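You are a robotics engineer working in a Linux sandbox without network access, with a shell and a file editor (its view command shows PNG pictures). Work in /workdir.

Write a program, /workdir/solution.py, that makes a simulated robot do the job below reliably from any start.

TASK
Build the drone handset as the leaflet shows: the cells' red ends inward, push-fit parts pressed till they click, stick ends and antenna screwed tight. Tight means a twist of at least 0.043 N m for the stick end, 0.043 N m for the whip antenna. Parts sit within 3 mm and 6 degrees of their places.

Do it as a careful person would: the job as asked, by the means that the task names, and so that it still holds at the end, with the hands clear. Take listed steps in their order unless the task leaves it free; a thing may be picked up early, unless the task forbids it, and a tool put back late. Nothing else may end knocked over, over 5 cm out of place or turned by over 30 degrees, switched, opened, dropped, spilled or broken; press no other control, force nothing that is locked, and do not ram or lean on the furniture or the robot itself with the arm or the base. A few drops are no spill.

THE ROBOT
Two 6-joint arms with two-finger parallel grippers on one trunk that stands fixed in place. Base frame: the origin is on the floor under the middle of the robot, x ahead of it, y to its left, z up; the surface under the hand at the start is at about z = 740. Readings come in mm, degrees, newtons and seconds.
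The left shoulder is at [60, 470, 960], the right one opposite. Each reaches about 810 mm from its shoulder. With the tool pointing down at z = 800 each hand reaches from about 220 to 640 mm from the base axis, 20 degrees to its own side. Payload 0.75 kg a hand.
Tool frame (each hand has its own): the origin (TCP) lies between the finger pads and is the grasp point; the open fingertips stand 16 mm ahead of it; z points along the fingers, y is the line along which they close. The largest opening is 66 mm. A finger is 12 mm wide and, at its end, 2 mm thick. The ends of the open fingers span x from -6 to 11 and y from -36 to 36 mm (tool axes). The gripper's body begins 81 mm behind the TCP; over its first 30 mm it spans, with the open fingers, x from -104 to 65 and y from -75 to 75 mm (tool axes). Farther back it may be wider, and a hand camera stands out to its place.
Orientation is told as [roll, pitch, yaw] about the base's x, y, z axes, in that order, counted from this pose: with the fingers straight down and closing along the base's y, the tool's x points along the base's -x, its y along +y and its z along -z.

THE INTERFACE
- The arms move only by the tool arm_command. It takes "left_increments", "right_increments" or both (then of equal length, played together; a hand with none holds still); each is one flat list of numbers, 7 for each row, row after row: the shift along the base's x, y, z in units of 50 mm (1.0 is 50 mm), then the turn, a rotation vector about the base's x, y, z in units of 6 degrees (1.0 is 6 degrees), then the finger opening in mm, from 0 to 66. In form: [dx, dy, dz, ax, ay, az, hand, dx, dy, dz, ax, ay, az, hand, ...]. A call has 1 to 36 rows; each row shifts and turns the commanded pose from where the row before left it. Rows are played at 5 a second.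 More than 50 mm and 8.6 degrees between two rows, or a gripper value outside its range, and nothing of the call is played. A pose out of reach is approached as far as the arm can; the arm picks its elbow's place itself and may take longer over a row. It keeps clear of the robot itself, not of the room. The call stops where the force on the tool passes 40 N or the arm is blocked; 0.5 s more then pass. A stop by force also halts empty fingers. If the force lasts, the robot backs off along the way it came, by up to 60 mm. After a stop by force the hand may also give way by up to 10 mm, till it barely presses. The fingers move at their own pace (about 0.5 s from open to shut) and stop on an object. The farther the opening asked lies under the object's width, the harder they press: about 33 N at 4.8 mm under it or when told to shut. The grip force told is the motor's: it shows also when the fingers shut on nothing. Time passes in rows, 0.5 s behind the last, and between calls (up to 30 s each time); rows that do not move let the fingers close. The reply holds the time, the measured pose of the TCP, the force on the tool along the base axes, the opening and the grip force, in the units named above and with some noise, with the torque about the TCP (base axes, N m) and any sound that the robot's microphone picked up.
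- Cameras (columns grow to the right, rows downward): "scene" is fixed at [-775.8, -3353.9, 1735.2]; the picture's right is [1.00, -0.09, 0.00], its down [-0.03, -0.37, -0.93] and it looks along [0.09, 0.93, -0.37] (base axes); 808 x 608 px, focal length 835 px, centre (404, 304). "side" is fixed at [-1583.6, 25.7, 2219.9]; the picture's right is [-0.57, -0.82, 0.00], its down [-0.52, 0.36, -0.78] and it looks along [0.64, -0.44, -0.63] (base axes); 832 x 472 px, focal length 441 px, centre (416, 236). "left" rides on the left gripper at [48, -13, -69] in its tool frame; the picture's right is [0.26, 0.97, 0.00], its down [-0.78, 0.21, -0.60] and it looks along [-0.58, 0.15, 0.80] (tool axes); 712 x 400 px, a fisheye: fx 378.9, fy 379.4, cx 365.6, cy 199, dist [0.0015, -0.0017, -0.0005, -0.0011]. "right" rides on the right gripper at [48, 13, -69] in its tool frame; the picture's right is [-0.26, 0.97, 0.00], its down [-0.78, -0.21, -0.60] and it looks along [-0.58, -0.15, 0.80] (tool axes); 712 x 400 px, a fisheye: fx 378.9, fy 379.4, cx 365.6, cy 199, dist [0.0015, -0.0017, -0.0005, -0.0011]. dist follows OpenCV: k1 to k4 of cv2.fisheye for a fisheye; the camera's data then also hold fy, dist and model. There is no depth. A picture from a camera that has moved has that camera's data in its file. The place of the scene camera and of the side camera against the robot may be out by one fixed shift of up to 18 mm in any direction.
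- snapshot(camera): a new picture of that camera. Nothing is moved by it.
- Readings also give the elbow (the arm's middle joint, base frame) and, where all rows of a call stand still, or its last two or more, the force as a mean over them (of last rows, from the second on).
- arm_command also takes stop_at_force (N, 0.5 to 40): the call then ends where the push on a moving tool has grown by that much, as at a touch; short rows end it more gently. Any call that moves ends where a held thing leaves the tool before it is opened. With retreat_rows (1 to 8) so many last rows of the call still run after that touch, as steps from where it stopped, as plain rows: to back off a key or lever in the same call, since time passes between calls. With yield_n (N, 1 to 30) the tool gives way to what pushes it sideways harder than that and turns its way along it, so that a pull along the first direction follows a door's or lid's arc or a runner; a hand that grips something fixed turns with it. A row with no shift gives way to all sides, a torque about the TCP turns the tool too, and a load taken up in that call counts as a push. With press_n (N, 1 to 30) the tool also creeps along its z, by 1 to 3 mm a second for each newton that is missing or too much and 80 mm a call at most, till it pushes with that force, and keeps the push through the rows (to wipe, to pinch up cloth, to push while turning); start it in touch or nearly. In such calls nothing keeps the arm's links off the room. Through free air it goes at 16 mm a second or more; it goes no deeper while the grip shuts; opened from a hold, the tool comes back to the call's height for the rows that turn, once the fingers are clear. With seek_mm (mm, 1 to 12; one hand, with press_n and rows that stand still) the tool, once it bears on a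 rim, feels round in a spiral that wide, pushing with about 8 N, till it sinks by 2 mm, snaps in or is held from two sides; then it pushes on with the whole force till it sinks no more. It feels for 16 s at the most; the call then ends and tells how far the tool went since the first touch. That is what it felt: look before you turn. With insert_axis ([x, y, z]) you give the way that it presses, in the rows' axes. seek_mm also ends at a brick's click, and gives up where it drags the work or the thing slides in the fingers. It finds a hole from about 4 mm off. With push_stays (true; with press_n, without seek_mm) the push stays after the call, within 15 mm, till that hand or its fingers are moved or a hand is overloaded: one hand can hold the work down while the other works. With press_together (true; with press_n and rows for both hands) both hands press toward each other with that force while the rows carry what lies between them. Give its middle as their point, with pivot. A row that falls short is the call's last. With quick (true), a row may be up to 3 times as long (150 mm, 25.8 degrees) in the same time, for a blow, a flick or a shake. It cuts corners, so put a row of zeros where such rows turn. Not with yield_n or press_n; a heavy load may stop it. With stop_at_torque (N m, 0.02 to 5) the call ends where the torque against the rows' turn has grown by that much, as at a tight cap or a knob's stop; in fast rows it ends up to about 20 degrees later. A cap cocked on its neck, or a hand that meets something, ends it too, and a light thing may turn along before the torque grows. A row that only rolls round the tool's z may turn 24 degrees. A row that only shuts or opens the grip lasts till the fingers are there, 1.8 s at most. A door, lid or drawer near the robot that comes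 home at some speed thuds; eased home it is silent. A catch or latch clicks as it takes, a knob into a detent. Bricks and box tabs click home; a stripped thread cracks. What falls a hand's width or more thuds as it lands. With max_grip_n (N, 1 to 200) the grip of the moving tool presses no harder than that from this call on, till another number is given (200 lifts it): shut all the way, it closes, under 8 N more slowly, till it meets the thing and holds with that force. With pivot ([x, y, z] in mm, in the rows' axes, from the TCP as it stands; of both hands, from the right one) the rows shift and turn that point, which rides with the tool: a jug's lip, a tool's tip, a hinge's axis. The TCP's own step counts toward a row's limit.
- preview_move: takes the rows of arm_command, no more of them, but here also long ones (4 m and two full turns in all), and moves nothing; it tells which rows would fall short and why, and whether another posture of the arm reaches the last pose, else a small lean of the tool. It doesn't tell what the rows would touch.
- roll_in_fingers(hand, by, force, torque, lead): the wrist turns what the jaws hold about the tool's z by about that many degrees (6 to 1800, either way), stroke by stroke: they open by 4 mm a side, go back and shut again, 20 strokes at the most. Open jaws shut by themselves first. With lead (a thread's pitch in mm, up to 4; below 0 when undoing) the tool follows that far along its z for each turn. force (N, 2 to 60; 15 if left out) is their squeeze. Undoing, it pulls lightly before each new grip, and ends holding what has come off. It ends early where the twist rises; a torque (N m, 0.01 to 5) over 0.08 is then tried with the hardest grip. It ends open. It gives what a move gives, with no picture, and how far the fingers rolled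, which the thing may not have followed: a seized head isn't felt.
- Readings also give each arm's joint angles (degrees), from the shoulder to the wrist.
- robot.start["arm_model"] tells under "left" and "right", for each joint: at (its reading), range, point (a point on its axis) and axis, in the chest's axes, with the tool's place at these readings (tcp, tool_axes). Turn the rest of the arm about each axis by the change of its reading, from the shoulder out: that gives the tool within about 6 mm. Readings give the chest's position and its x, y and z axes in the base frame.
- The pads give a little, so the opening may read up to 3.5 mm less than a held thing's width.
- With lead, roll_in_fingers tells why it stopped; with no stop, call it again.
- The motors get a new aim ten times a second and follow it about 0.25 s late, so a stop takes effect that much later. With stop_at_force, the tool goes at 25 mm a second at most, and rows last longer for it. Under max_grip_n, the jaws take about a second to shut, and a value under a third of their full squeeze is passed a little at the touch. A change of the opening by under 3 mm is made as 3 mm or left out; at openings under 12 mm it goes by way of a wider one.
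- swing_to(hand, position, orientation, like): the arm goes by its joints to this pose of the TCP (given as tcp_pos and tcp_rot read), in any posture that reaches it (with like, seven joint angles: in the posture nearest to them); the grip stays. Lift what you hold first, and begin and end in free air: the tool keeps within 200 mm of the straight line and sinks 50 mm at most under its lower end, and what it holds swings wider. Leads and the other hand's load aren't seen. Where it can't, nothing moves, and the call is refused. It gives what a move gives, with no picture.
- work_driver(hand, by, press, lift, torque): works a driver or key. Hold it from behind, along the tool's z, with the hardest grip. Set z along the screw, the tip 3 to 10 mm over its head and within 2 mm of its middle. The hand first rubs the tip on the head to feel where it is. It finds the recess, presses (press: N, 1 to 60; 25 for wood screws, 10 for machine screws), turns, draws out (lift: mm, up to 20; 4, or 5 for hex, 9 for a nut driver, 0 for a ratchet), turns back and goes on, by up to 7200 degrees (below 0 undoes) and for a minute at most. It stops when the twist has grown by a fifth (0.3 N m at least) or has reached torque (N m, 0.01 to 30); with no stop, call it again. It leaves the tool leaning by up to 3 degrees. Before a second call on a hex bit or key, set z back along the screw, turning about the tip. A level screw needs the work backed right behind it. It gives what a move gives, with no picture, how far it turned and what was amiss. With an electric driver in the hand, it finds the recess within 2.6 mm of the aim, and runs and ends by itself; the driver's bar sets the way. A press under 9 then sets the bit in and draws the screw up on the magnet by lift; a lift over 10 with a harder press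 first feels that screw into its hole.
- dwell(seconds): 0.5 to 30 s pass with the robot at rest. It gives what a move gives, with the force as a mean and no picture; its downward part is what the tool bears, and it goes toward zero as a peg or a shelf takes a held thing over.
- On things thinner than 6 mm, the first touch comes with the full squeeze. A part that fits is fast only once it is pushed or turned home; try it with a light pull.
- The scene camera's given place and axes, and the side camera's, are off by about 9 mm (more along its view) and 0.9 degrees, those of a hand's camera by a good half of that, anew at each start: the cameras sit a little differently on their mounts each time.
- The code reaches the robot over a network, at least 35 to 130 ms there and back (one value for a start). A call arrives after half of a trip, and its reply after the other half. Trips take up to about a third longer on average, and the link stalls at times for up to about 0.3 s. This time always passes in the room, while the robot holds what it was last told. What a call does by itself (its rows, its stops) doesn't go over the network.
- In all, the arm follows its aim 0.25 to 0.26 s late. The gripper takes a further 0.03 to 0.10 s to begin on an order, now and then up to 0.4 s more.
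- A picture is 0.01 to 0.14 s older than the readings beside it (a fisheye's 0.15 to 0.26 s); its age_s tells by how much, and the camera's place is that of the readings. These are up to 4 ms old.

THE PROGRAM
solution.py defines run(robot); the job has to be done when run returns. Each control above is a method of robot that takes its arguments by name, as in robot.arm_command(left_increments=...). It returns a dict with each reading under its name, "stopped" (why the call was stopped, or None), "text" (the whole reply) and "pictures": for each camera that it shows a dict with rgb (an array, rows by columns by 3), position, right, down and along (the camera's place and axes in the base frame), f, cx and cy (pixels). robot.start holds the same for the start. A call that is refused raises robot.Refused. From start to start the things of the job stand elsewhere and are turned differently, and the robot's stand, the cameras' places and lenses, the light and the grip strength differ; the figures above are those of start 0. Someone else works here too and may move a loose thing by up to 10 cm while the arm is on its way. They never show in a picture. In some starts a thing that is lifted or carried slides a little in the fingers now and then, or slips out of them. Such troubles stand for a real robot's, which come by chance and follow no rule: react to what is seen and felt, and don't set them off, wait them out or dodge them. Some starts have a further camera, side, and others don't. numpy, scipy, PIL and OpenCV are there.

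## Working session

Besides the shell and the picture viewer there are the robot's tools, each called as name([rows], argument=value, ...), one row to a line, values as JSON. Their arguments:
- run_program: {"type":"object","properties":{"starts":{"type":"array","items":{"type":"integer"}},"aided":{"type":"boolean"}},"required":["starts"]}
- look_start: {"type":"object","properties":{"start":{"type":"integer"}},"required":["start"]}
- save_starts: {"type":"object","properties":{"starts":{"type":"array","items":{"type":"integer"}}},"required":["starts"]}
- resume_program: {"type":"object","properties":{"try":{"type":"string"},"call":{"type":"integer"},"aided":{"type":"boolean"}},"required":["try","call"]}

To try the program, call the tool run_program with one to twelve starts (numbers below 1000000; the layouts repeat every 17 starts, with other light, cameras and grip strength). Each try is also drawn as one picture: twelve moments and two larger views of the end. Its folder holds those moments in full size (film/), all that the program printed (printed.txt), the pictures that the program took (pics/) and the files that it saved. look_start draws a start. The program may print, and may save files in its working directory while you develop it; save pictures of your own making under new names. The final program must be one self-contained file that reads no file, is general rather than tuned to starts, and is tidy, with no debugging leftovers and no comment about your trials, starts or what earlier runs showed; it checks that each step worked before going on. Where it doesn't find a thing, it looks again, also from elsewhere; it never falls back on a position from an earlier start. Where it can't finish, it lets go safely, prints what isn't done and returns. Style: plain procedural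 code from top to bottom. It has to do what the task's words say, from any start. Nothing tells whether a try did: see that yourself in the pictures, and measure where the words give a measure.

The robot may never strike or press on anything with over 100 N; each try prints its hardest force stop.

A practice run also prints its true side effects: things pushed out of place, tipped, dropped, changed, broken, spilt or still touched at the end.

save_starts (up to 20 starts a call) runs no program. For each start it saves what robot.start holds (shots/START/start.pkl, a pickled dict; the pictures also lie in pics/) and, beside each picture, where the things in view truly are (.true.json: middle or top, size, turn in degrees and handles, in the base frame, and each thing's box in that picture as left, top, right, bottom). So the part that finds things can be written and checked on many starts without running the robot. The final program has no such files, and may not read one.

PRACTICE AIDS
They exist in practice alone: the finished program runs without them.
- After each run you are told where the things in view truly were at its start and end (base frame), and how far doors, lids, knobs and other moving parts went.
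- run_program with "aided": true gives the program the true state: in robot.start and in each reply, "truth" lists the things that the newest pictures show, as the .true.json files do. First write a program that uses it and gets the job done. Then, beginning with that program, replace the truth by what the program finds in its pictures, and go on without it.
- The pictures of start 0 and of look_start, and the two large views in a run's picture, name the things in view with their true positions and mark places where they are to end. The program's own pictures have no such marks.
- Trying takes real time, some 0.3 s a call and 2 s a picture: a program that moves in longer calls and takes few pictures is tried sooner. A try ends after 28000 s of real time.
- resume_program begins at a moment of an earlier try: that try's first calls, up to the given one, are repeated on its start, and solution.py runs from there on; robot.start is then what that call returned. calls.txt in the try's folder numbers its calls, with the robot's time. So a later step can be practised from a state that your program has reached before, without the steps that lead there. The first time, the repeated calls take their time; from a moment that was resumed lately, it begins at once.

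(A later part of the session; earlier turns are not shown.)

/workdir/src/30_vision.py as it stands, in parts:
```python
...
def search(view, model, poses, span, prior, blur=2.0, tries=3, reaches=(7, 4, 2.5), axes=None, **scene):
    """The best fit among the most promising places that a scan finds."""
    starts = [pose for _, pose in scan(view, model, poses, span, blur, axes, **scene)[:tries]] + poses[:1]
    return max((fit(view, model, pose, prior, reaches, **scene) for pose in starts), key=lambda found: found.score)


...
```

run_program(starts=[6,7,8,9,10,11,12,13], aided=true)

```text
start 6: the program ran to its end; ended at 2509 s after 1261 calls; force stops 0; side effects: none; picture: runs/043_start6/film.png
truly, at the start (base frame, mm): main board middle [351.0, 414.0, 746.0], turned -87.0 degrees; round speaker middle [305.0, -151.0, 745.0], turned 76.0 degrees; round cell middle [358.0, 289.0, 749.0], turned 16.0 degrees; stick gimbal middle [454.0, 486.0, 763.0], turned 93.0 degrees; round cell middle [361.0, -113.0, 749.0], turned 86.0 degrees; stick gimbal middle [350.0, 533.0, 763.0], turned 68.0 degrees; radio module middle [322.0, 92.0, 747.0], turned -177.0 degrees; cooling fan middle [393.0, -184.0, 744.0], turned 168.0 degrees; display middle [312.0, 184.0, 750.0], turned 157.0 degrees; stick end middle [512.0, -56.0, 746.0], turned 167.0 degrees; trim knob middle [282.0, 41.0, 747.0], turned 100.0 degrees; stick end middle [281.0, -25.0, 746.0], turned -132.0 degrees; trim knob middle [707.0, -204.0, 747.0], turned 163.0 degrees; toggle switch middle [640.0, -254.0, 747.0], turned 108.0 degrees; toggle switch middle [280.0, -96.0, 747.0], turned 75.0 degrees; toggle switch middle [343.0, 19.0, 749.0], turned 89.0 degrees
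truly, at the end (base frame, mm): main board middle [443.0, 137.0, 752.0], turned -92.0 degrees; stick gimbal middle [439.0, 82.0, 769.0], turned -2.0 degrees; stick gimbal middle [441.0, 192.0, 769.0], turned -2.0 degrees; display middle [427.0, 138.0, 765.0], turned 88.0 degrees; stick end middle [415.0, 281.0, 750.0], turned -134.0 degrees; trim knob middle [491.0, 111.0, 784.0], turned 68.0 degrees; stick end middle [439.0, 82.0, 794.0], turned -12.0 degrees; trim knob middle [492.0, 159.0, 784.0], turned -106.0 degrees; toggle switch middle [492.0, 209.0, 770.0], turned -2.0 degrees; toggle switch middle [491.0, 184.0, 770.0], turned 178.0 degrees; toggle switch middle [487.0, 61.0, 770.0], turned -92.0 degrees; toggle switch middle [488.0, 86.0, 770.0], turned -2.0 degrees; handset front shell middle [437.0, 137.0, 774.0], turned -92.0 degrees; whip antenna middle [494.0, 135.0, 815.0], turned 134.0 degrees; boxed camera middle [330.0, -418.0, 756.0], turned -90.0 degrees; boxed motor middle [327.0, -502.0, 758.0], turned -91.0 degrees
truly, parts that move: brown carton left bottom flap turns from 90 (shut) to 0 (open) degrees: 0 at the start, 0 to 0 on the way, 0 at the end
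Trying again: the switch is not where it was
Trying again: the switch is not where it was
Trying again: there is no way to grip the stick end
Trying again: there is no way to grip the stick end
Trying again: there is no way to grip the stick end
Trying again: there is no way to grip the stick end
Trying again: there is no way to grip the stick end
Trying again: there is no way to grip the stick end
Trying again: there is no way to grip the stick end
Trying again: there is no way to grip the stick end
Trying again: the stick end did not go into its place
Trying again: there is no way to grip the stick end
Trying again: there is no way to grip the stick end
Trying again: there is no way to grip the stick end
Trying again: there is no way to grip the stick end
SKIPPED the stick end could not be fitted
{'swing_to': 72, 'arm_command': 2495, 'snapshot': 510} calls 1261 sim 2508.7 real 5052 fitted 18 [] rss 292 cpu 892

start 7: the program ran to its end; ended at 2296 s after 1284 calls; force stops 0; side effects: none; picture: runs/043_start7/film.png
truly, at the start (base frame, mm): main board middle [394.0, 436.0, 746.0], turned -144.0 degrees; round speaker middle [273.0, -37.0, 745.0], turned 30.0 degrees; round cell middle [320.0, 149.0, 749.0], turned -119.0 degrees; stick gimbal middle [317.0, 53.0, 763.0], turned -159.0 degrees; round cell middle [403.0, -203.0, 749.0], turned -37.0 degrees; stick gimbal middle [346.0, 259.0, 763.0], turned 135.0 degrees; radio module middle [325.0, -197.0, 747.0], turned 167.0 degrees; cooling fan middle [363.0, -24.0, 744.0], turned -95.0 degrees; display middle [435.0, -285.0, 750.0], turned 35.0 degrees; stick end middle [655.0, 151.0, 746.0], turned -162.0 degrees; trim knob middle [745.0, -260.0, 747.0], turned 111.0 degrees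; stick end middle [622.0, -61.0, 746.0], turned 104.0 degrees; trim knob middle [324.0, -46.0, 747.0], turned 142.0 degrees; toggle switch middle [316.0, -290.0, 747.0], turned -22.0 degrees; toggle switch middle [551.0, -131.0, 749.0], turned 137.0 degrees; toggle switch middle [543.0, -161.0, 749.0], turned -180.0 degrees
truly, at the end (base frame, mm): main board middle [443.0, 156.0, 752.0], turned -89.0 degrees; round cell middle [391.0, 102.0, 760.0], turned 91.0 degrees; stick gimbal middle [439.0, 211.0, 769.0], turned -89.0 degrees; round cell middle [389.0, 207.0, 760.0], turned -89.0 degrees; stick gimbal middle [442.0, 101.0, 769.0], turned 91.0 degrees; display middle [428.0, 155.0, 764.0], turned 91.0 degrees; stick end middle [439.0, 211.0, 794.0], turned 43.0 degrees; trim knob middle [491.0, 181.0, 784.0], turned -163.0 degrees; stick end middle [442.0, 101.0, 794.0], turned 92.0 degrees; trim knob middle [492.0, 133.0, 784.0], turned 159.0 degrees; toggle switch middle [489.0, 206.0, 770.0], turned 91.0 degrees; toggle switch middle [488.0, 231.0, 770.0], turned 1.0 degrees; toggle switch middle [491.0, 83.0, 770.0], turned 90.0 degrees; toggle switch middle [491.0, 108.0, 770.0], turned 91.0 degrees; handset front shell middle [438.0, 156.0, 774.0], turned -89.0 degrees; whip antenna middle [495.0, 157.0, 815.0], turned -87.0 degrees
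Trying again: the switch is not where it was
Trying again: the switch is not where it was
Trying again: the switch is not where it was
Trying again: the switch is not where it was
{'swing_to': 89, 'arm_command': 2399, 'snapshot': 371} calls 1284 sim 2295.7 real 4289 fitted 19 [] rss 308 cpu 653

start 8: the program ran to its end; ended at 3042 s after 1966 calls; force stops 0; side effects: tx end0 is still touched; picture: runs/043_start8/film.png
truly, at the start (base frame, mm): main board middle [484.0, 489.0, 746.0], turned -10.0 degrees; round speaker middle [404.0, -274.0, 745.0], turned -100.0 degrees; round cell middle [416.0, 238.0, 749.0], turned 122.0 degrees; stick gimbal middle [434.0, 377.0, 763.0], turned 29.0 degrees; round cell middle [650.0, 112.0, 749.0], turned 28.0 degrees; stick gimbal middle [321.0, 418.0, 763.0], turned -80.0 degrees; radio module middle [380.0, 56.0, 747.0], turned -141.0 degrees; cooling fan middle [359.0, -50.0, 744.0], turned 0.0 degrees; display middle [349.0, -244.0, 750.0], turned 13.0 degrees; stick end middle [484.0, -207.0, 746.0], turned 154.0 degrees; trim knob middle [343.0, -307.0, 747.0], turned -19.0 degrees; stick end middle [628.0, -389.0, 746.0], turned 21.0 degrees; trim knob middle [388.0, -333.0, 747.0], turned -15.0 degrees; toggle switch middle [539.0, -366.0, 747.0], turned 33.0 degrees; toggle switch middle [684.0, -322.0, 747.0], turned -113.0 degrees; toggle switch middle [667.0, -160.0, 747.0], turned -65.0 degrees
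truly, at the end (base frame, mm): main board middle [450.0, 232.0, 752.0], turned -90.0 degrees; round cell middle [396.0, 180.0, 760.0], turned 89.0 degrees; stick gimbal middle [448.0, 288.0, 769.0], turned 0.0 degrees; round cell middle [396.0, 286.0, 760.0], turned -90.0 degrees; stick gimbal middle [447.0, 177.0, 769.0], turned 180.0 degrees; display middle [435.0, 232.0, 764.0], turned 90.0 degrees; stick end middle [446.0, 177.0, 803.0], turned -170.0 degrees; trim knob middle [498.0, 208.0, 784.0], turned 131.0 degrees; trim knob middle [498.0, 256.0, 784.0], turned 151.0 degrees; toggle switch middle [496.0, 183.0, 770.0], turned 179.0 degrees; toggle switch middle [497.0, 281.0, 770.0], turned 90.0 degrees; toggle switch middle [667.0, -160.0, 747.0], turned -65.0 degrees; toggle switch middle [496.0, 158.0, 770.0], turned 0.0 degrees; handset front shell middle [444.0, 232.0, 774.0], turned -91.0 degrees; whip antenna middle [565.0, -295.0, 786.0], turned -87.0 degrees; handset back shell middle [444.0, 232.0, 763.0], turned -90.0 degrees
SKIPPED the switch could not be fitted
Trying again: there is no way to grip the stick end
Trying again: there is no way to grip the stick end
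Trying again: the stick end did not go into its place
Trying again: there is no way to grip the stick end
Trying again: there is no way to grip the stick end
Trying again: the stick end did not go into its place
Trying again: there is no way to grip the stick end
Trying again: there is no way to grip the stick end
Trying again: the stick end did not go into its place
Trying again: there is no way to grip the stick end
END RuntimeError('time cap')
{'swing_to': 46, 'arm_command': 3061, 'snapshot': 1142} calls 1966 sim 3042.4 real 6002 fitted 15 [] rss 289 cpu 884

start 9: the program ran to its end; ended at 2843 s after 1531 calls; force stops 0; side effects: none; picture: runs/043_start9/film.png
truly, at the start (base frame, mm): main board middle [539.0, 286.0, 746.0], turned 59.0 degrees; round speaker middle [442.0, -237.0, 745.0], turned -179.0 degrees; round cell middle [590.0, 92.0, 749.0], turned -171.0 degrees; stick gimbal middle [330.0, 53.0, 763.0], turned 13.0 degrees; round cell middle [599.0, 150.0, 749.0], turned -44.0 degrees; stick gimbal middle [376.0, 423.0, 763.0], turned -50.0 degrees; radio module middle [335.0, 137.0, 747.0], turned 57.0 degrees; cooling fan middle [446.0, -65.0, 744.0], turned -75.0 degrees; display middle [298.0, 188.0, 750.0], turned 1.0 degrees; stick end middle [429.0, -166.0, 746.0], turned 112.0 degrees; trim knob middle [300.0, -184.0, 747.0], turned 37.0 degrees; stick end middle [376.0, -193.0, 746.0], turned -142.0 degrees; trim knob middle [304.0, -234.0, 747.0], turned 48.0 degrees; toggle switch middle [363.0, -141.0, 747.0], turned -54.0 degrees; toggle switch middle [645.0, -188.0, 747.0], turned 80.0 degrees; toggle switch middle [301.0, -66.0, 747.0], turned -162.0 degrees
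truly, at the end (base frame, mm): main board middle [451.0, 198.0, 752.0], turned -70.0 degrees; round cell middle [382.0, 230.0, 760.0], turned -70.0 degrees; stick gimbal middle [467.0, 145.0, 769.0], turned 110.0 degrees; round cell middle [418.0, 130.0, 760.0], turned 110.0 degrees; stick gimbal middle [430.0, 249.0, 769.0], turned -70.0 degrees; display middle [436.0, 193.0, 765.0], turned 110.0 degrees; stick end middle [319.0, 73.0, 750.0], turned -7.0 degrees; stick end middle [467.0, 145.0, 794.0], turned -42.0 degrees; trim knob middle [488.0, 237.0, 784.0], turned -127.0 degrees; toggle switch middle [478.0, 260.0, 770.0], turned 20.0 degrees; toggle switch middle [470.0, 284.0, 770.0], turned 110.0 degrees; handset front shell middle [446.0, 196.0, 774.0], turned -70.0 degrees; whip antenna middle [499.0, 216.0, 815.0], turned -65.0 degrees; boxed camera middle [330.0, -418.0, 756.0], turned -90.0 degrees; boxed motor middle [327.0, -502.0, 758.0], turned -91.0 degrees; boxed receiver middle [333.0, -336.0, 751.0], turned -93.0 degrees
truly, parts that move: brown carton left bottom flap turns from 90 (shut) to 0 (open) degrees: 0 at the start, 0 to 0 on the way, 0 at the end
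Trying again: there is no way to grip the stick end
Trying again: there is no way to grip the stick end
Trying again: there is no way to grip the stick end
Trying again: there is no way to grip the stick end
Trying again: there is no way to grip the stick end
Trying again: there is no way to grip the stick end
Trying again: there is no way to grip the stick end
Trying again: there is no way to grip the stick end
Trying again: there is no way to grip the stick end
Trying again: there is no way to grip the stick end
Trying again: there is no way to grip the stick end
Trying again: there is no way to grip the stick end
Trying again: there is no way to grip the stick end
SKIPPED the stick end could not be fitted
Trying again: the antenna is not where it was
Trying again: the antenna did not go into its place
Trying again: the antenna did not go into its place
Trying again: the antenna did not go into its place
Trying again: the antenna is not where it was
{'swing_to': 82, 'arm_command': 3148, 'snapshot': 649} calls 1531 sim 2842.7 real 5807 fitted 18 [] rss 294 cpu 934

start 10: the program ran to its end; ended at 2929 s after 1357 calls; force stops 0; side effects: tx end0 is still touched; picture: runs/043_start10/film.png
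truly, at the start (base frame, mm): main board middle [358.0, 376.0, 746.0], turned 175.0 degrees; round speaker middle [426.0, -246.0, 745.0], turned 118.0 degrees; round cell middle [386.0, 11.0, 749.0], turned -161.0 degrees; stick gimbal middle [385.0, 225.0, 763.0], turned -166.0 degrees; round cell middle [390.0, -52.0, 749.0], turned 16.0 degrees; stick gimbal middle [355.0, 121.0, 763.0], turned 6.0 degrees; radio module middle [525.0, -376.0, 747.0], turned 17.0 degrees; cooling fan middle [640.0, -46.0, 744.0], turned -30.0 degrees; display middle [339.0, -223.0, 750.0], turned -113.0 degrees; stick end middle [542.0, 212.0, 746.0], turned 135.0 degrees; trim knob middle [673.0, -199.0, 747.0], turned -174.0 degrees; stick end middle [401.0, 117.0, 746.0], turned 105.0 degrees; toggle switch middle [428.0, -191.0, 747.0], turned -164.0 degrees; toggle switch middle [334.0, -162.0, 747.0], turned -137.0 degrees; toggle switch middle [703.0, -305.0, 747.0], turned -121.0 degrees; toggle switch middle [430.0, -328.0, 747.0], turned 159.0 degrees
truly, at the end (base frame, mm): main board middle [500.0, 234.0, 752.0], turned -91.0 degrees; stick gimbal middle [495.0, 178.0, 769.0], turned -1.0 degrees; stick gimbal middle [497.0, 289.0, 769.0], turned -91.0 degrees; display middle [484.0, 234.0, 765.0], turned -91.0 degrees; stick end middle [496.0, 289.0, 803.0], turned -113.0 degrees; stick end middle [401.0, 117.0, 746.0], turned 105.0 degrees; trim knob middle [548.0, 256.0, 784.0], turned 151.0 degrees; handset front shell middle [494.0, 233.0, 774.0], turned -91.0 degrees; whip antenna middle [461.0, -301.0, 746.0], turned -132.0 degrees; handset back shell middle [494.0, 233.0, 763.0], turned -91.0 degrees; boxed camera middle [380.0, -468.0, 756.0], turned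 -90.0 degrees; boxed receiver middle [383.0, -386.0, 751.0], turned -93.0 degrees; boxed motor middle [377.0, -552.0, 758.0], turned -91.0 degrees; screw box middle [483.0, -435.0, 753.0], turned -90.0 degrees; boxed antenna middle [481.0, -535.0, 755.0], turned -92.0 degrees; brown carton left bottom flap middle [403.0, -700.0, 748.0], turned to 0.0 degrees (shut 90.0, open 0.0)
truly, parts that move: brown carton left bottom flap turns from 90 (shut) to 0 (open) degrees: 0 at the start, 0 to 0 on the way, 0 at the end
Trying again: the cell is not where it was
Trying again: the fingers did not get round the speaker
Trying again: the switch is not where it was
Trying again: there is no way to grip the stick end
Trying again: the stick end did not go into its place
Trying again: there is no way to grip the stick end
Trying again: there is no way to grip the stick end
Trying again: there is no way to grip the stick end
Trying again: there is no way to grip the stick end
Trying again: there is no way to grip the stick end
Trying again: there is no way to grip the stick end
Trying again: there is no way to grip the stick end
Trying again: there is no way to grip the stick end
Trying again: there is no way to grip the stick end
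Trying again: there is no way to grip the stick end
Trying again: there is no way to grip the stick end
Trying again: there is no way to grip the stick end
SKIPPED the stick end could not be fitted
Trying again: there is no way to grip the stick end
Trying again: there is no way to grip the stick end
Trying again: there is no way to grip the stick end
Trying again: there is no way to grip the stick end
Trying again: there is no way to grip the stick end
Trying again: there is no way to grip the stick end
Trying again: there is no way to grip the stick end
Trying again: there is no way to grip the stick end
Trying again: there is no way to grip the stick end
Trying again: there is no way to grip the stick end
Trying again: the stick end did not go into its place
END RuntimeError('time cap')
{'swing_to': 51, 'arm_command': 2941, 'snapshot': 691} calls 1357 sim 2928.5 real 6005 fitted 16 [] rss 299 cpu 1198

start 11: the program ran to its end; ended at 2423 s after 1073 calls; force stops 0; side effects: none; picture: runs/043_start11/film.png
truly, at the start (base frame, mm): main board middle [425.0, 448.0, 746.0], turned -36.0 degrees; round speaker middle [419.0, -153.0, 745.0], turned 40.0 degrees; round cell middle [268.0, -151.0, 749.0], turned -74.0 degrees; stick gimbal middle [327.0, 334.0, 763.0], turned 55.0 degrees; round cell middle [314.0, 117.0, 749.0], turned 78.0 degrees; stick gimbal middle [317.0, 563.0, 763.0], turned -130.0 degrees; radio module middle [360.0, 106.0, 747.0], turned 5.0 degrees; cooling fan middle [636.0, -283.0, 744.0], turned -66.0 degrees; display middle [465.0, -284.0, 750.0], turned -178.0 degrees; stick end middle [635.0, -40.0, 746.0], turned -19.0 degrees; trim knob middle [404.0, -277.0, 747.0], turned 85.0 degrees; stick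 end middle [308.0, -252.0, 746.0], turned -169.0 degrees; trim knob middle [529.0, -259.0, 747.0], turned -4.0 degrees; toggle switch middle [413.0, -322.0, 747.0], turned -149.0 degrees; toggle switch middle [416.0, -228.0, 747.0], turned -17.0 degrees; toggle switch middle [527.0, -2.0, 747.0], turned 94.0 degrees
truly, at the end (base frame, mm): main board middle [459.0, 238.0, 752.0], turned -91.0 degrees; stick gimbal middle [455.0, 183.0, 769.0], turned 180.0 degrees; stick gimbal middle [456.0, 294.0, 769.0], turned 89.0 degrees; display middle [443.0, 238.0, 765.0], turned -90.0 degrees; trim knob middle [506.0, 214.0, 784.0], turned -141.0 degrees; trim knob middle [507.0, 262.0, 784.0], turned -34.0 degrees; toggle switch middle [505.0, 287.0, 770.0], turned 0.0 degrees; toggle switch middle [504.0, 189.0, 770.0], turned 0.0 degrees; toggle switch middle [505.0, 312.0, 770.0], turned -91.0 degrees; toggle switch middle [503.0, 164.0, 770.0], turned -92.0 degrees; handset front shell middle [452.0, 238.0, 774.0], turned -91.0 degrees; whip antenna middle [509.0, 238.0, 815.0], turned -104.0 degrees; boxed camera middle [330.0, -418.0, 756.0], turned -90.0 degrees; boxed motor middle [327.0, -502.0, 758.0], turned -91.0 degrees; boxed receiver middle [333.0, -336.0, 751.0], turned -93.0 degrees; boxed antenna middle [431.0, -485.0, 755.0], turned -92.0 degrees
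truly, parts that move: brown carton left bottom flap turns from 90 (shut) to 0 (open) degrees: 0 at the start, 0 to 0 on the way, 0 at the end
Trying again: a part slipped out of the fingers
Trying again: the switch is not where it was
Trying again: the switch is not where it was
Trying again: the switch is not where it was
Trying again: there is no way to grip the stick end
Trying again: there is no way to grip the stick end
Trying again: there is no way to grip the stick end
Trying again: there is no way to grip the stick end
Trying again: there is no way to grip the stick end
Trying again: there is no way to grip the stick end
Trying again: there is no way to grip the stick end
Trying again: there is no way to grip the stick end
Trying again: there is no way to grip the stick end
Trying again: there is no way to grip the stick end
Trying again: there is no way to grip the stick end
Trying again: there is no way to grip the stick end
SKIPPED the stick end could not be fitted
Trying again: there is no way to grip the stick end
Trying again: there is no way to grip the stick end
Trying again: there is no way to grip the stick end
Trying again: there is no way to grip the stick end
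Trying again: there is no way to grip the stick end
Trying again: there is no way to grip the stick end
Trying again: there is no way to grip the stick end
Trying again: there is no way to grip the stick end
Trying again: there is no way to grip the stick end
Trying again: there is no way to grip the stick end
Trying again: there is no way to grip the stick end
Trying again: there is no way to grip the stick end
Trying again: there is no way to grip the stick end
Trying again: there is no way to grip the stick end
SKIPPED the stick end could not be fitted
{'swing_to': 51, 'arm_command': 1976, 'snapshot': 475} calls 1073 sim 2423.1 real 4518 fitted 17 [] rss 296 cpu 932

start 12: the program ran to its end; ended at 3021 s after 1349 calls; force stops 1, the hardest at 49 N; side effects: none; picture: runs/043_start12/film.png
truly, at the start (base frame, mm): main board middle [325.0, 574.0, 746.0], turned 18.0 degrees; round speaker middle [303.0, -189.0, 745.0], turned 3.0 degrees; round cell middle [604.0, 9.0, 749.0], turned 169.0 degrees; stick gimbal middle [495.0, 274.0, 763.0], turned 132.0 degrees; round cell middle [560.0, -329.0, 749.0], turned 11.0 degrees; stick gimbal middle [495.0, 361.0, 763.0], turned -70.0 degrees; radio module middle [293.0, 125.0, 747.0], turned 40.0 degrees; cooling fan middle [406.0, -213.0, 744.0], turned -98.0 degrees; display middle [679.0, -175.0, 750.0], turned 179.0 degrees; stick end middle [437.0, -288.0, 746.0], turned 154.0 degrees; trim knob middle [410.0, -323.0, 747.0], turned -62.0 degrees; stick end middle [505.0, -20.0, 746.0], turned -122.0 degrees; trim knob middle [590.0, -191.0, 755.0], turned 30.0 degrees; toggle switch middle [595.0, 217.0, 747.0], turned 72.0 degrees; toggle switch middle [308.0, 37.0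, 747.0], turned -41.0 degrees; toggle switch middle [614.0, 137.0, 747.0], turned -155.0 degrees
truly, at the end (base frame, mm): main board middle [322.0, 229.0, 746.0], turned -56.0 degrees; round speaker middle [303.0, -189.0, 745.0], turned 3.0 degrees; round cell middle [604.0, 9.0, 749.0], turned 169.0 degrees; stick gimbal middle [413.0, 394.0, 763.0], turned 162.0 degrees; round cell middle [560.0, -329.0, 749.0], turned 11.0 degrees; stick gimbal middle [502.0, 394.0, 763.0], turned -105.0 degrees; cooling fan middle [325.0, 247.0, 755.0], turned 24.0 degrees; display middle [308.0, 220.0, 759.0], turned -57.0 degrees; stick end middle [437.0, -288.0, 746.0], turned 154.0 degrees; trim knob middle [410.0, -323.0, 747.0], turned -62.0 degrees; stick end middle [505.0, -20.0, 746.0], turned -122.0 degrees; toggle switch middle [595.0, 217.0, 747.0], turned 72.0 degrees; toggle switch middle [614.0, 137.0, 747.0], turned -155.0 degrees; toggle switch middle [633.0, -125.0, 747.0], turned 26.0 degrees; handset front shell middle [557.0, 510.0, 755.0], turned -178.0 degrees; whip antenna middle [499.0, -254.0, 786.0], turned -94.0 degrees
truly, parts that move: brown carton left bottom flap turns from 90 (shut) to 0 (open) degrees: 0 at the start, 0 to 0 on the way, 0 at the end
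Trying again: a part slipped out of the fingers
Trying again: the arm was stopped on its way
Trying again: the arm was stopped on its way
Trying again: a part slipped out of the fingers
Trying again: the radio module is not where it was
Trying again: the radio module is not where it was
Trying again: the radio module is not where it was
Trying again: the fingers did not close on the radio module
Trying again: the radio module was not seen twice in the same place
Trying again: the radio module is not where it was
Trying again: the radio module is not where it was
Trying again: the fingers did not close on the radio module
Trying again: the radio module is not where it was
Trying again: the radio module is not where it was
Trying again: the fingers did not close on the radio module
Trying again: the fingers did not close on the radio module
Trying again: the fingers did not close on the radio module
Trying again: the radio module is not where it was
Trying again: the radio module is not where it was
Trying again: the radio module is not where it was
Trying again: the radio module is not where it was
Trying again: the radio module is not where it was
Trying again: there is no way to grip the radio module
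Trying again: the radio module is not where it was
Trying again: the radio module is not where it was
Trying again: the radio module is not where it was
Trying again: the radio module is not where it was
Trying again: the radio module is not where it was
Trying again: the radio module is not where it was
Trying again: the fingers did not close on the radio module
Trying again: the radio module was not seen twice in the same place
SKIPPED the radio module could not be fitted
Trying again: a part slipped out of the fingers
Trying again: the fan did not go into its place
END RuntimeError('time cap')
{'swing_to': 43, 'arm_command': 2206, 'snapshot': 783} calls 1349 sim 3020.8 real 6002 fitted 2 [] rss 314 cpu 1579

start 13: the program ran to its end; ended at 2634 s after 664 calls; force stops 4, the hardest at 55 N; side effects: none; picture: runs/043_start13/film.png
truly, at the start (base frame, mm): main board middle [310.0, 429.0, 746.0], turned 22.0 degrees; round speaker middle [288.0, -42.0, 745.0], turned -45.0 degrees; round cell middle [367.0, -27.0, 749.0], turned 22.0 degrees; stick gimbal middle [433.0, 367.0, 763.0], turned 76.0 degrees; round cell middle [283.0, 287.0, 749.0], turned -84.0 degrees; stick gimbal middle [343.0, 324.0, 763.0], turned -26.0 degrees; radio module middle [364.0, -182.0, 747.0], turned -85.0 degrees; cooling fan middle [523.0, -187.0, 744.0], turned 140.0 degrees; display middle [344.0, -88.0, 750.0], turned 132.0 degrees; stick end middle [299.0, 194.0, 746.0], turned -143.0 degrees; trim knob middle [340.0, 138.0, 747.0], turned -14.0 degrees; trim knob middle [348.0, 267.0, 747.0], turned 94.0 degrees; toggle switch middle [564.0, -189.0, 747.0], turned -52.0 degrees; toggle switch middle [586.0, 127.0, 747.0], turned -33.0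 degrees; handset front shell middle [550.0, 496.0, 755.0], turned -93.0 degrees; whip antenna middle [468.0, -132.0, 786.0], turned -88.0 degrees
truly, at the end (base frame, mm): main board middle [467.0, 220.0, 752.0], turned -90.0 degrees; round speaker middle [288.0, -42.0, 745.0], turned -45.0 degrees; round cell middle [367.0, -27.0, 749.0], turned 22.0 degrees; stick gimbal middle [431.0, 353.0, 763.0], turned 70.0 degrees; round cell middle [283.0, 287.0, 749.0], turned -84.0 degrees; stick gimbal middle [343.0, 324.0, 763.0], turned -26.0 degrees; radio module middle [364.0, -182.0, 747.0], turned -85.0 degrees; display middle [397.0, 403.0, 750.0], turned -107.0 degrees; stick end middle [588.0, 285.0, 746.0], turned -136.0 degrees; trim knob middle [348.0, 267.0, 747.0], turned 94.0 degrees; toggle switch middle [444.0, -219.0, 747.0], turned 57.0 degrees; toggle switch middle [617.0, 244.0, 747.0], turned 177.0 degrees; toggle switch middle [586.0, 127.0, 747.0], turned -33.0 degrees; handset front shell middle [550.0, 496.0, 755.0], turned -93.0 degrees; whip antenna middle [468.0, -132.0, 786.0], turned -88.0 degrees; handset back shell middle [461.0, 220.0, 763.0], turned -90.0 degrees
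truly, parts that move: brown carton left bottom flap turns from 90 (shut) to 0 (open) degrees: 0 at the start, 0 to 0 on the way, 0 at the end
Trying again: a part slipped out of the fingers
Trying again: there is no room for the main board
Setting down again: there is no room for the main board
Setting down again: there is no room for the main board
Setting down again: there is no room for the main board
Trying again: there is no room for the main board
Setting down again: there is no room for the main board
Setting down again: there is no room for the main board
Setting down again: there is no room for the main board
Trying again: a part slipped out of the fingers
Trying again: the fingers did not get round the display
Trying again: the arm was stopped
Trying again: the display was not seen twice in the same place
Trying again: the fingers did not get round the display
Trying again: the fingers did not close on the display
Trying again: the fingers did not close on the display
Trying again: the display was not seen twice in the same place
Trying again: the arm was stopped
Trying again: the display is not where it was
Trying again: the display is not where it was
Trying again: the display was not seen twice in the same place
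Trying again: the fingers did not close on the display
Trying again: the fingers did not close on the display
Trying again: the fingers did not close on the display
Trying again: the fingers did not close on the display
Trying again: the fingers did not close on the display
Trying again: the display is not where it was
Trying again: the display is not where it was
Trying again: the arm was stopped
Trying again: the display is not where it was
Trying again: the display is not where it was
Trying again: the fingers did not close on the display
Trying again: the display is not where it was
Trying again: the display is not where it was
Trying again: the display is not where it was
Trying again: the display is not where it was
Trying again: the display was not seen twice in the same place
Trying again: the display is not where it was
Trying again: the display is not where it was
Trying again: the display is not where it was
Trying again: the display is not where it was
Trying again: the display is not where it was
Trying again: the fingers did not close on the display
Trying again: the fingers did not close on the display
Trying again: the display is not where it was
END RuntimeError('time cap')
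{'swing_to': 13, 'arm_command': 1674, 'snapshot': 414} calls 664 sim 2634.2 real 6005 fitted 1 [] rss 306 cpu 2399
```

```bash
cd /workdir && pkill -f "sleep 240"; pkill -f "while true"; sed -n 22,28p /tmp/mon.txt; grep -E "# (close stick|bore|TROUBLE|placed|stray stick)" runs/043_start11/trace.txt | cut -c1-150 | sed -n 14,40p
```

```text
18:41:56
Mem:            3984        1982        1524          13         726        2002
 9878 agent     20   0  570568 253940  58892 R  47.3   6.2   2:20.11 python3.13
 9847 agent     20   0  576692 262204  61228 R  42.6   6.4   2:13.12 python3.13
 9903 agent     20   0  576456 259620  58892 R  42.6   6.4   2:20.72 python3.13
 9869 agent     20   0  582760 268712  61568 R  33.1   6.6   2:05.97 python3.13
   15 root      20   0       0      0      0 I   4.7   0.0   0:03.38 rcu_preem+
[644] # placed [-0.4 -0.1  0.1  1.4 -2.7 -0.5]
[649] # bore 1 True 1.0
[674] # bore 1 True 0.98
[685] # placed [ 0.3  0.   0.1 -1.8  0.7 -0.4]
[690] # bore 1 True 1.0
[715] # close stick end 0.57 0.49 [ 0.3  0.1 -0.   0.1  0.3  0.4] TRUE 308 -252 739 -169 90
[724] # placed [ 0.2 -0.4  0.2  0.1  0.5 -1.5]
[729] # close stick end 0.8 0.24 [ 1.5  0.3  0.   0.1 -1.   3.2] TRUE 318 -138 739 -2 90
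[729] # bore 1 False 0.2
[740] # placed [ 0.  -0.1 -0.3 -0.8  1.2  2.8]
[744] # close stick end 0.59 0.39 [ 0.  -0.   0.  -1.   1.8 -0. ] TRUE 315 70 740 167 180
[744] # bore 1 True 0.59
[744] # TROUBLE there is no way to grip the stick end
[750] # stray stick end [(0.77, 0.5), (0.77, 0.5), (0.77, 0.5)] [313.4  69.9 749. ] [-0.  0.  1.] True TRUE 315 70 740 167 180
[752] # close stick end 0.66 0.4 [ 0.   0.  -0.  -0.4 -0.1  0. ] TRUE 315 70 740 167 180
[752] # bore 1 True 0.46
[752] # TROUBLE there is no way to grip the stick end
[758] # stray stick end [(0.77, 0.47), (0.77, 0.47), (0.77, 0.47)] [313.2  70.2 749. ] [-0. -0.  1.] True TRUE 315 70 740 167 180
[760] # close stick end 0.69 0.5 [-0.   0.2  0.  -0.4  0.6 -0.1] TRUE 315 70 740 167 180
[760] # bore 1 True 0.19
[760] # TROUBLE there is no way to grip the stick end
[766] # stray stick end [(0.78, 0.5), (0.78, 0.5), (0.78, 0.5)] [313.6  69.7 749. ] [-0.  0.  1.] True TRUE 315 70 740 167 180
[768] # close stick end 0.69 0.43 [ 0.1 -0.1  0.  -0.7 -0.3 -0. ] TRUE 315 70 740 167 180
[768] # bore 1 True 0.42
[768] # TROUBLE there is no way to grip the stick end
[774] # stray stick end [(0.77, 0.49), (0.76, 0.49), (0.76, 0.49)] [313.3  69.9 749. ] [-0. -0.  1.] True TRUE 315 70 740 167 180
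[776] # close stick end 0.7 0.36 [ 0.2 -0.  -0.   0.1  0.9  0. ] TRUE 315 70 740 167 180
```

```bash
cd /workdir && for s in 6 7 8 9 10 11; do grep -B1 -A8 "# TROUBLE the .* is not where" runs/043_start$s/trace.txt | grep -E "# (close|stray)" | cut -c1-170 | sed "s/^/$s /"; done; python3 - <<'E'
import re,glob,collections
D=collections.defaultdict(list)
for f in sorted(glob.glob('runs/043_start[6-9]/trace.txt')+glob.glob('runs/043_start1[01]/trace.txt')):
    for l in open(f):
        m=re.search(r'# close (\D*) ([\d.]+) ([-\d.]+) ',l)
        if m: D[m.group(1)].append((float(m.group(2)),float(m.group(3))))
for k,v in D.items(): print(k,len(v),sorted(v,key=sum)[:7])
E
```

```text
6 [346] # close switch 0.1 -0.45 [-9.9  0.1  0.   0.1  1.8 -9.8] TRUE 306 45 740 -100 90
6 [352] # stray switch [(0.6, 0.26), (0.6, 0.26), (0.6, 0.26)] [303.   36.3 746.7] [-1.  0. -0.] True TRUE 306 45 740 -100 90
6 [354] # close switch 0.55 0.1 [ 0.7 -0.   0.1 -0.1 -0.3 -0.1] TRUE 306 45 740 -100 90
6 [407] # close switch 0.42 -0.06 [-0.2 -0.2  0.4 -0.3 -0.5 -0. ] TRUE 319 73 740 -73 0
6 [413] # stray switch [(0.58, 0.12), (0.58, 0.12), (0.58, 0.12)] [317.4  73.1 754.7] [-0.  0.  1.] True TRUE 319 73 740 -73 0
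6 [415] # close switch 0.53 0.05 [-0.1 -0.4  1.8  0.3  0.1 -0.2] TRUE 319 73 740 -73 0
7 [476] # close switch 0.36 -0.0 [-0.1  0.3  1.4  0.3 -0.3 -0.1] TRUE 318 134 740 -102 0
7 [482] # stray switch [(0.53, 0.04), (0.53, 0.04), (0.52, 0.04)] [317.9 133.  754.8] [ 0. -0.  1.] True TRUE 318 134 740 -102 0
7 [484] # close switch 0.46 0.07 [ 0.  -0.2 -2.2  0.5 -0.4 -0.1] TRUE 318 134 740 -102 0
7 [540] # close switch 0.31 0.02 [ 0.   0.4  0.2 -1.4  0.6 -0.1] TRUE 413 393 740 -80 0
7 [546] # stray switch [(0.38, 0.06), (0.38, 0.06), (0.37, 0.07)] [413.  392.7 754.8] [-0. -0.  1.] True TRUE 413 393 740 -80 0
7 [548] # close switch 0.41 -0.06 [-0.2  0.1 -1.2 -0.8 -0.9 -0. ] TRUE 413 393 740 -80 0
7 [554] # stray switch [(0.37, 0.06), (0.37, 0.06), (0.37, 0.06)] [412.8 392.5 754.8] [-0.  0.  1.] True TRUE 413 393 740 -80 0
7 [556] # close switch 0.38 -0.01 [-0.   0.2  6.1  0.1 -0.5  0. ] TRUE 413 393 740 -80 0
7 [562] # stray switch [(0.37, 0.05), (0.38, 0.03), (0.38, 0.03)] [413.1 392.6 754.8] [-0. -0.  1.] True TRUE 413 393 740 -80 0
7 [564] # close switch 0.55 0.1 [ 0.  -0.2 -0.1 -0.8 -0.9 -0.1] TRUE 413 393 740 -80 0
9 [997] # close antenna 0.56 -0.17 [ 0.1  0.6 -0.  -1.4  2.2  2. ] TRUE 316 29 740 -119 0
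9 [1003] # stray antenna [(0.67, -0.16), (0.66, -0.16), (0.66, -0.16)] [316.4  29.5 770.3] [ 0. -0.  1.] True TRUE 316 29 740 -119 0
9 [1005] # close antenna 0.53 -0.1 [ 0.4  0.5 -0.  -0.5  0.8  1.9] TRUE 316 29 740 -119 0
9 [1425] # close antenna 0.49 -0.1 [ 1.   0.4 -0.  -0.6  0.3  1.2] TRUE 416 326 740 12 0
9 [1431] # stray antenna [(0.59, -0.09), (0.59, -0.09), (0.59, -0.09)] [415.2 326.7 770.3] [-0. -0.  1.] True TRUE 416 326 740 12 0
9 [1433] # close antenna 0.52 -0.09 [ 1.1  0.4  0.  -0.2  0.9  1.5] TRUE 416 326 740 12 0
10 [292] # close cell 0.02 -1.28 [  0.   -0.   -8.8   2.7 -11.3  -0. ] TRUE 390 -52 740 16 0
10 [298] # stray cell [(0.63, 0.44), (0.63, 0.37), (0.63, 0.37)] [486.9   1.8 749.2] [-0.  0.  1.] True TRUE 485 3 739 -161 100
10 [304] # stray cell [(0.65, 0.82), (0.64, 0.74), (0.64, 0.67)] [486.8   1.3 749.2] [-0. -0.  1.] True TRUE 485 3 739 -161 100
10 [555] # close switch 0.31 -0.08 [ 0.1 -0.1  9.1  2.9 -0.8  0.1] TRUE 334 55 740 -117 0
10 [561] # stray switch [(0.59, 0.09), (0.59, 0.09), (0.59, 0.09)] [334.2  53.7 755.6] [ 0. -0.  1.] True TRUE 334 55 740 -117 0
10 [563] # close switch 0.47 0.11 [-0.3  0.1  2.6 -0.1 -0.4 -0.2] TRUE 334 55 740 -117 0
11 [378] # close switch 0.35 -0.05 [ 0.1 -0.1 -0.3 -1.9  0.4 -0.2] TRUE 318 41 740 -84 0
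11 [384] # stray switch [(0.53, 0.1), (0.53, 0.1), (0.53, 0.1)] [316.6  41.4 754. ] [-0.  0.  1.] True TRUE 318 41 740 -84 0
11 [386] # close switch 0.43 0.1 [ 0.2 -0.3  0.7 -0.2  0.  -0.4] TRUE 318 41 740 -84 0
11 [427] # close switch 0.35 -0.01 [ 0.2 -0.1  1.   1.2  0.2 -0.3] TRUE 321 72 740 -77 0
11 [433] # stray switch [(0.52, 0.1), (0.52, 0.1), (0.52, 0.1)] [319.1  72.4 754. ] [-0. -0.  1.] True TRUE 321 72 740 -77 0
11 [435] # close switch 0.43 0.05 [ 0.2  0.   1.2  0.1 -0.2 -0.2] TRUE 321 72 740 -77 0
11 [455] # close switch 0.03 -0.54 [ 8.4 -0.   0.   0.1 -7.3 -7.1] TRUE 633 104 740 8 90
11 [461] # stray switch [(0.61, 0.08), (0.61, 0.08), (0.61, 0.08)] [639.8 106.  745.8] [-0.1  1.   0. ] False TRUE 633 104 740 8 90
11 [467] # stray switch [(0.64, 0.31), (0.64, 0.3), (0.64, 0.3)] [639.8 104.9 746. ] [-1.  0.  0.] True TRUE 633 104 740 8 90
gimbal 14 [(0.71, 0.19), (0.85, 0.06), (0.8, 0.11), (0.74, 0.19), (0.73, 0.21), (0.77, 0.18), (0.75, 0.21)]
stick end 106 [(0.5, 0.26), (0.71, 0.08), (0.7, 0.1), (0.67, 0.15), (0.68, 0.23), (0.59, 0.33), (0.74, 0.18)]
main board 6 [(0.77, 0.52), (0.66, 0.63), (0.76, 0.58), (0.82, 0.57), (0.74, 0.79), (0.77, 0.77)]
display 10 [(0.71, 0.16), (0.82, 0.21), (0.81, 0.38), (0.84, 0.51), (0.9, 0.47), (0.85, 0.52), (0.85, 0.54)]
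radio module 8 [(0.64, -0.2), (0.58, 0.03), (0.46, 0.37), (0.62, 0.27), (0.66, 0.25), (0.62, 0.32), (0.63, 0.38)]
fan 11 [(0.67, -0.02), (0.75, 0.02), (0.73, 0.07), (0.69, 0.12), (0.77, 0.13), (0.85, 0.14), (0.78, 0.22)]
cell 23 [(0.02, -1.28), (0.52, 0.24), (0.73, 0.16), (0.57, 0.46), (0.7, 0.33), (0.69, 0.54), (0.63, 0.66)]
speaker 12 [(0.7, -0.04), (0.53, 0.18), (0.8, -0.06), (0.66, 0.12), (0.79, -0.01), (0.77, 0.04), (0.83, 0.02)]
switch 67 [(0.03, -0.54), (0.1, -0.45), (0.31, -0.08), (0.35, -0.05), (0.31, 0.02), (0.35, -0.01), (0.41, -0.06)]
front shell 6 [(0.79, 0.19), (0.77, 0.27), (0.82, 0.24), (0.79, 0.3), (0.81, 0.32), (0.84, 0.35)]
knob 23 [(0.75, 0.21), (0.46, 0.53), (0.53, 0.56), (0.59, 0.57), (0.78, 0.38), (0.64, 0.54), (0.68, 0.53)]
antenna 14 [(0.56, -0.17), (0.49, -0.1), (0.54, -0.14), (0.55, -0.13), (0.53, -0.1), (0.52, -0.09), (0.59, -0.15)]
```

```bash
cd /workdir && grep -E "# (stray|FORCED|TROUBLE|close|gripped|placed)|stopped" runs/043_start12/trace.txt | sed -E 's/stopped in row.*(stopped in row.*)/\1/; s/\], \(.*\)\] \[/] [/' | cut -c1-165 | awk '/FORCED/{f=1} f' | head -36
```

```text
[194] # FORCED DROP shell
[198] # TROUBLE a part slipped out of the fingers
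[204] # stray display [(0.45, 0.57), (0.45, 0.57), (0.44, 0.57)] [420.5 269.1 750. ] [-0.8  0.2 -0.6] False TRUE 415 279 746 114 156
[210] # stray display [(0.79, 0.54), (0.79, 0.54), (0.79, 0.54)] [414.1 277.3 759.8] [ 0.   0.4 -0.9] False TRUE 415 279 746 114 156
[212] # close display 0.76 0.51 [-1.1 -3.2 -1.7  1.  -0.  -0.3] TRUE 415 279 746 114 156
[218] # gripped [-0.2 -0.4  0.2 -0.2 -0.1 -0.9] 29.2 26.1
[225] # placed [-0.3 -0.4  0.2 -1.5  0.4 -1.3]
[228]   arm_ l 25  [433.7, 510.6, 824.7] [3.7, -61.9, -94.8] F [-6.0, -3.8, 3.7] g 65.9 0.0 t 482.6 stopped in row 3 (left hand): the arm was blocked; the commanded 
[229] # TROUBLE the arm was stopped on its way
[235] # stray display [(0.65, 0.35), (0.64, 0.36), (0.64, 0.35)] [414.5 480.2 759.6] [-1.  0.  0.] True TRUE 417 481 740 -92 90
[237] # close display 0.69 0.44 [ 0.8 -0.9 -0.2  1.8  2.1  1.9] TRUE 417 481 740 -92 90
[240] # gripped [ 0.  -0.2 -0.3 -1.   1.3  0.1] 24.8 26.1
[247] # placed [ 0.5  0.5 -0.3 -2.   0.9 -2.4]
[250]   arm_ l 30  [392.1, 529.3, 791.0] [-3.4, -51.5, -89.4] F [-2.3, -1.1, 2.6] g 65.9 0.0 t 547.7 stopped in row 2 (left hand): the arm was blocked; the commanded
[251] # TROUBLE the arm was stopped on its way
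[257] # stray display [(0.69, 0.46), (0.69, 0.46), (0.69, 0.47)] [377.9 521.7 752.6] [-0. -0.  1.] True TRUE 380 522 740 -96 0
[259] # close display 0.89 0.38 [ 0.1 -0.1  0.   0.4 -0.8 -1.2] TRUE 380 522 740 -96 0
[262] # gripped [-0.1  0.2  0.1 -0.3  0.1  0.2] 24.8 26.1
[284] # close radio module 0.5 0.15 [ 0.  -0.   0.1 -0.6 -0.3 -0. ] TRUE 293 125 740 40 0
[288] # gripped [-0.2 -0.   0.1 -0.8  0.2  0.7] 27.0 28
[291] # FORCED DROP table
[295] # TROUBLE a part slipped out of the fingers
[301] # stray radio module [(0.14, 0.0), (0.13, 0.0), (0.13, 0.0)] [219.5 176.5 746.6] [-0.  0.  1.] True TRUE 339 78 740 76 90
[307] # stray radio module [(0.18, 0.05), (0.18, 0.05), (0.21, 0.0)] [335.7  76.3 773.9] [-0.3  0.9 -0.3] False TRUE 339 78 740 76 90
[313] # stray radio module [(0.61, 0.0), (0.61, 0.0), (0.6, 0.0)] [426.7 223.  762.5] [0.  0.1 1. ] False TRUE 339 78 740 76 90
[315] # close radio module 0.97 0.01 [-0.1 -0.   0.2  0.3  0.5  0. ] TRUE 339 78 740 76 90
[318] # gripped [ 0.  -0.1  0.5 -0.2 -2.2 -0.8] 33.1 50.28
[324] # placed [-0.1 -0.  -0.2  1.3 -1.1 18.8]
[328] # close radio module 0.16 0.01 [-0.  -0.  12.2 -7.9 -5.5 -0.1] TRUE 339 78 740 76 90
[328] # TROUBLE the radio module is not where it was
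[334] # stray radio module [(0.25, 0.16), (0.23, 0.13), (0.23, 0.13)] [457.2 246.7 754.7] [-0.2  0.  -1. ] False TRUE 339 78 740 76 90
[340] # stray radio module [(0.09, 0.5), (0.1, 0.48), (0.1, 0.48)] [457.  240.5 758.9] [-0.1  0.4  0.9] False TRUE 339 78 740 76 90
[342] # close radio module 0.16 0.22 [-2.7  6.8  8.3  8.4  0.8  1.1] TRUE 
[342] # TROUBLE the radio module is not where it was
[348] # stray radio module [(0.09, 0.58), (0.08, 0.56), (0.08, 0.55)] [454.8 243.6 761.8] [-0.1  0.1  1. ] False TRUE 339 78 740 76 90
[350] # close radio module 0.1 0.71 [-6.8 -2.7  1.8  8.1 -2.9  1.2] TRUE 339 78 740 76 90
```

```bash
cd /workdir && grep -E "# (stray|FORCED|TROUBLE|close|gripped|placed)|stopped" runs/043_start13/trace.txt | sed -E 's/stopped in row.*(stopped in row.*)/\1/; s/\), \(.*\)\] \[/)] [/' | cut -c1-150 | awk '/FORCED/{f=1} f' | head -30
```

```text
[110] # FORCED DROP shell
[114] # TROUBLE a part slipped out of the fingers
[120] # stray main board [(0.58, 0.56)] [471.3 227.7 766. ] [-0.2  0.3  1. ] False TRUE 472 229 746 -92 18
[122] # close main board 0.67 0.36 [-0.9  0.7 -0.1 -0.1  0.4  0.4] TRUE 472 229 746 -92 18
[126] # gripped [-0.2  0.3 -0.  -0.1  1.   1.2] 43.5 43.9
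[128] # TROUBLE there is no room for the main board
[144] # stray main board [(0.63, 0.29)] [474.4 225.5 773.2] [-0.3  0.4  0.9] False TRUE 475 226 745 -91 28
[146] # close main board 0.71 1.0 [-0.6  0.7 -0.2  0.8 -0.4 -0.1] TRUE 475 226 745 -91 28
[149] # gripped [ 0.1  0.1 -0.3  1.8  0.2  0.6] 43.2 43.9
[151] # TROUBLE there is no room for the main board
[167] # stray main board [(0.58, 0.45)] [473.6 223.6 766.3] [0.  0.3 0.9] False TRUE 474 224 746 -87 19
[169] # close main board 0.59 0.78 [-0.3  0.5 -0.   0.5  0.2 -0.2] TRUE 474 224 746 -87 19
[172] # gripped [-0.3 -0.  -0.4  0.2  0.7  1.6] 42.6 43.9
[178] # placed [0.3 0.1 0.1 0.4 0.9 1.4]
[182] # close main board 0.74 0.81 [ 0.1 -0.  -0.   0.1  0.1  0.6] TRUE 348 426 740 79 0
[187] # gripped [ 0.1  0.1  0.3  1.  -0.   0.7] 42.6 43.9
[213] # close display 0.73 0.12 [-0.2  0.4 -0.1 -1.3 -0.4  1.9] TRUE 344 -88 740 132 0
[216] # gripped [ 0.2 -0.1  0.2 -0.5 -0.8 -1.8] 25.0 26.1
[222] # placed [-0.1  0.2  0.1 -0.  -0.3 -0.1]
[226] # close display 0.83 0.59 [-0.1  0.   0.2  0.6 -0.2  0.5] TRUE 364 409 740 -108 0
[229] # gripped [-0.2 -0.  -0.3  0.1  0.3  0.9] 36.8 38
[232] # FORCED DROP table
[236] # TROUBLE a part slipped out of the fingers
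[242] # stray display [(0.5, 0.34)] [390.  401.  760.1] [-0.9  0.1  0.5] False TRUE 388 406 740 -112 90
[244] # close display 0.38 0.24 [ 2.1  5.8 -0.7  4.7 -1.7  1.3] TRUE 388 406 740 -112 90
[252] # TROUBLE the fingers did not get round the display
[258] # stray display [(0.41, 0.41)] [367.2 409.6 755.9] [-1.   0.1 -0.3] False TRUE 370 409 740 -76 180
[260] # close display 0.8 0.45 [ 0.7  1.6 -4.4 -0.2  7.2  0.8] TRUE 370 409 740 -76 180
[262] # close display 0.81 0.46 [ 0.2  0.4 -0.2 -0.6  0.6 -0.4] TRUE 370 409 740 -76 180
[265]   arm_ l 2  [373.6, 406.6, 776.8] [-0.6, 0.7, 17.4] F [0.2, -1.5, 3.1] g 39.7 0.1 t 665.9 stopped in row 2 (left hand): the force on the tool pa
```

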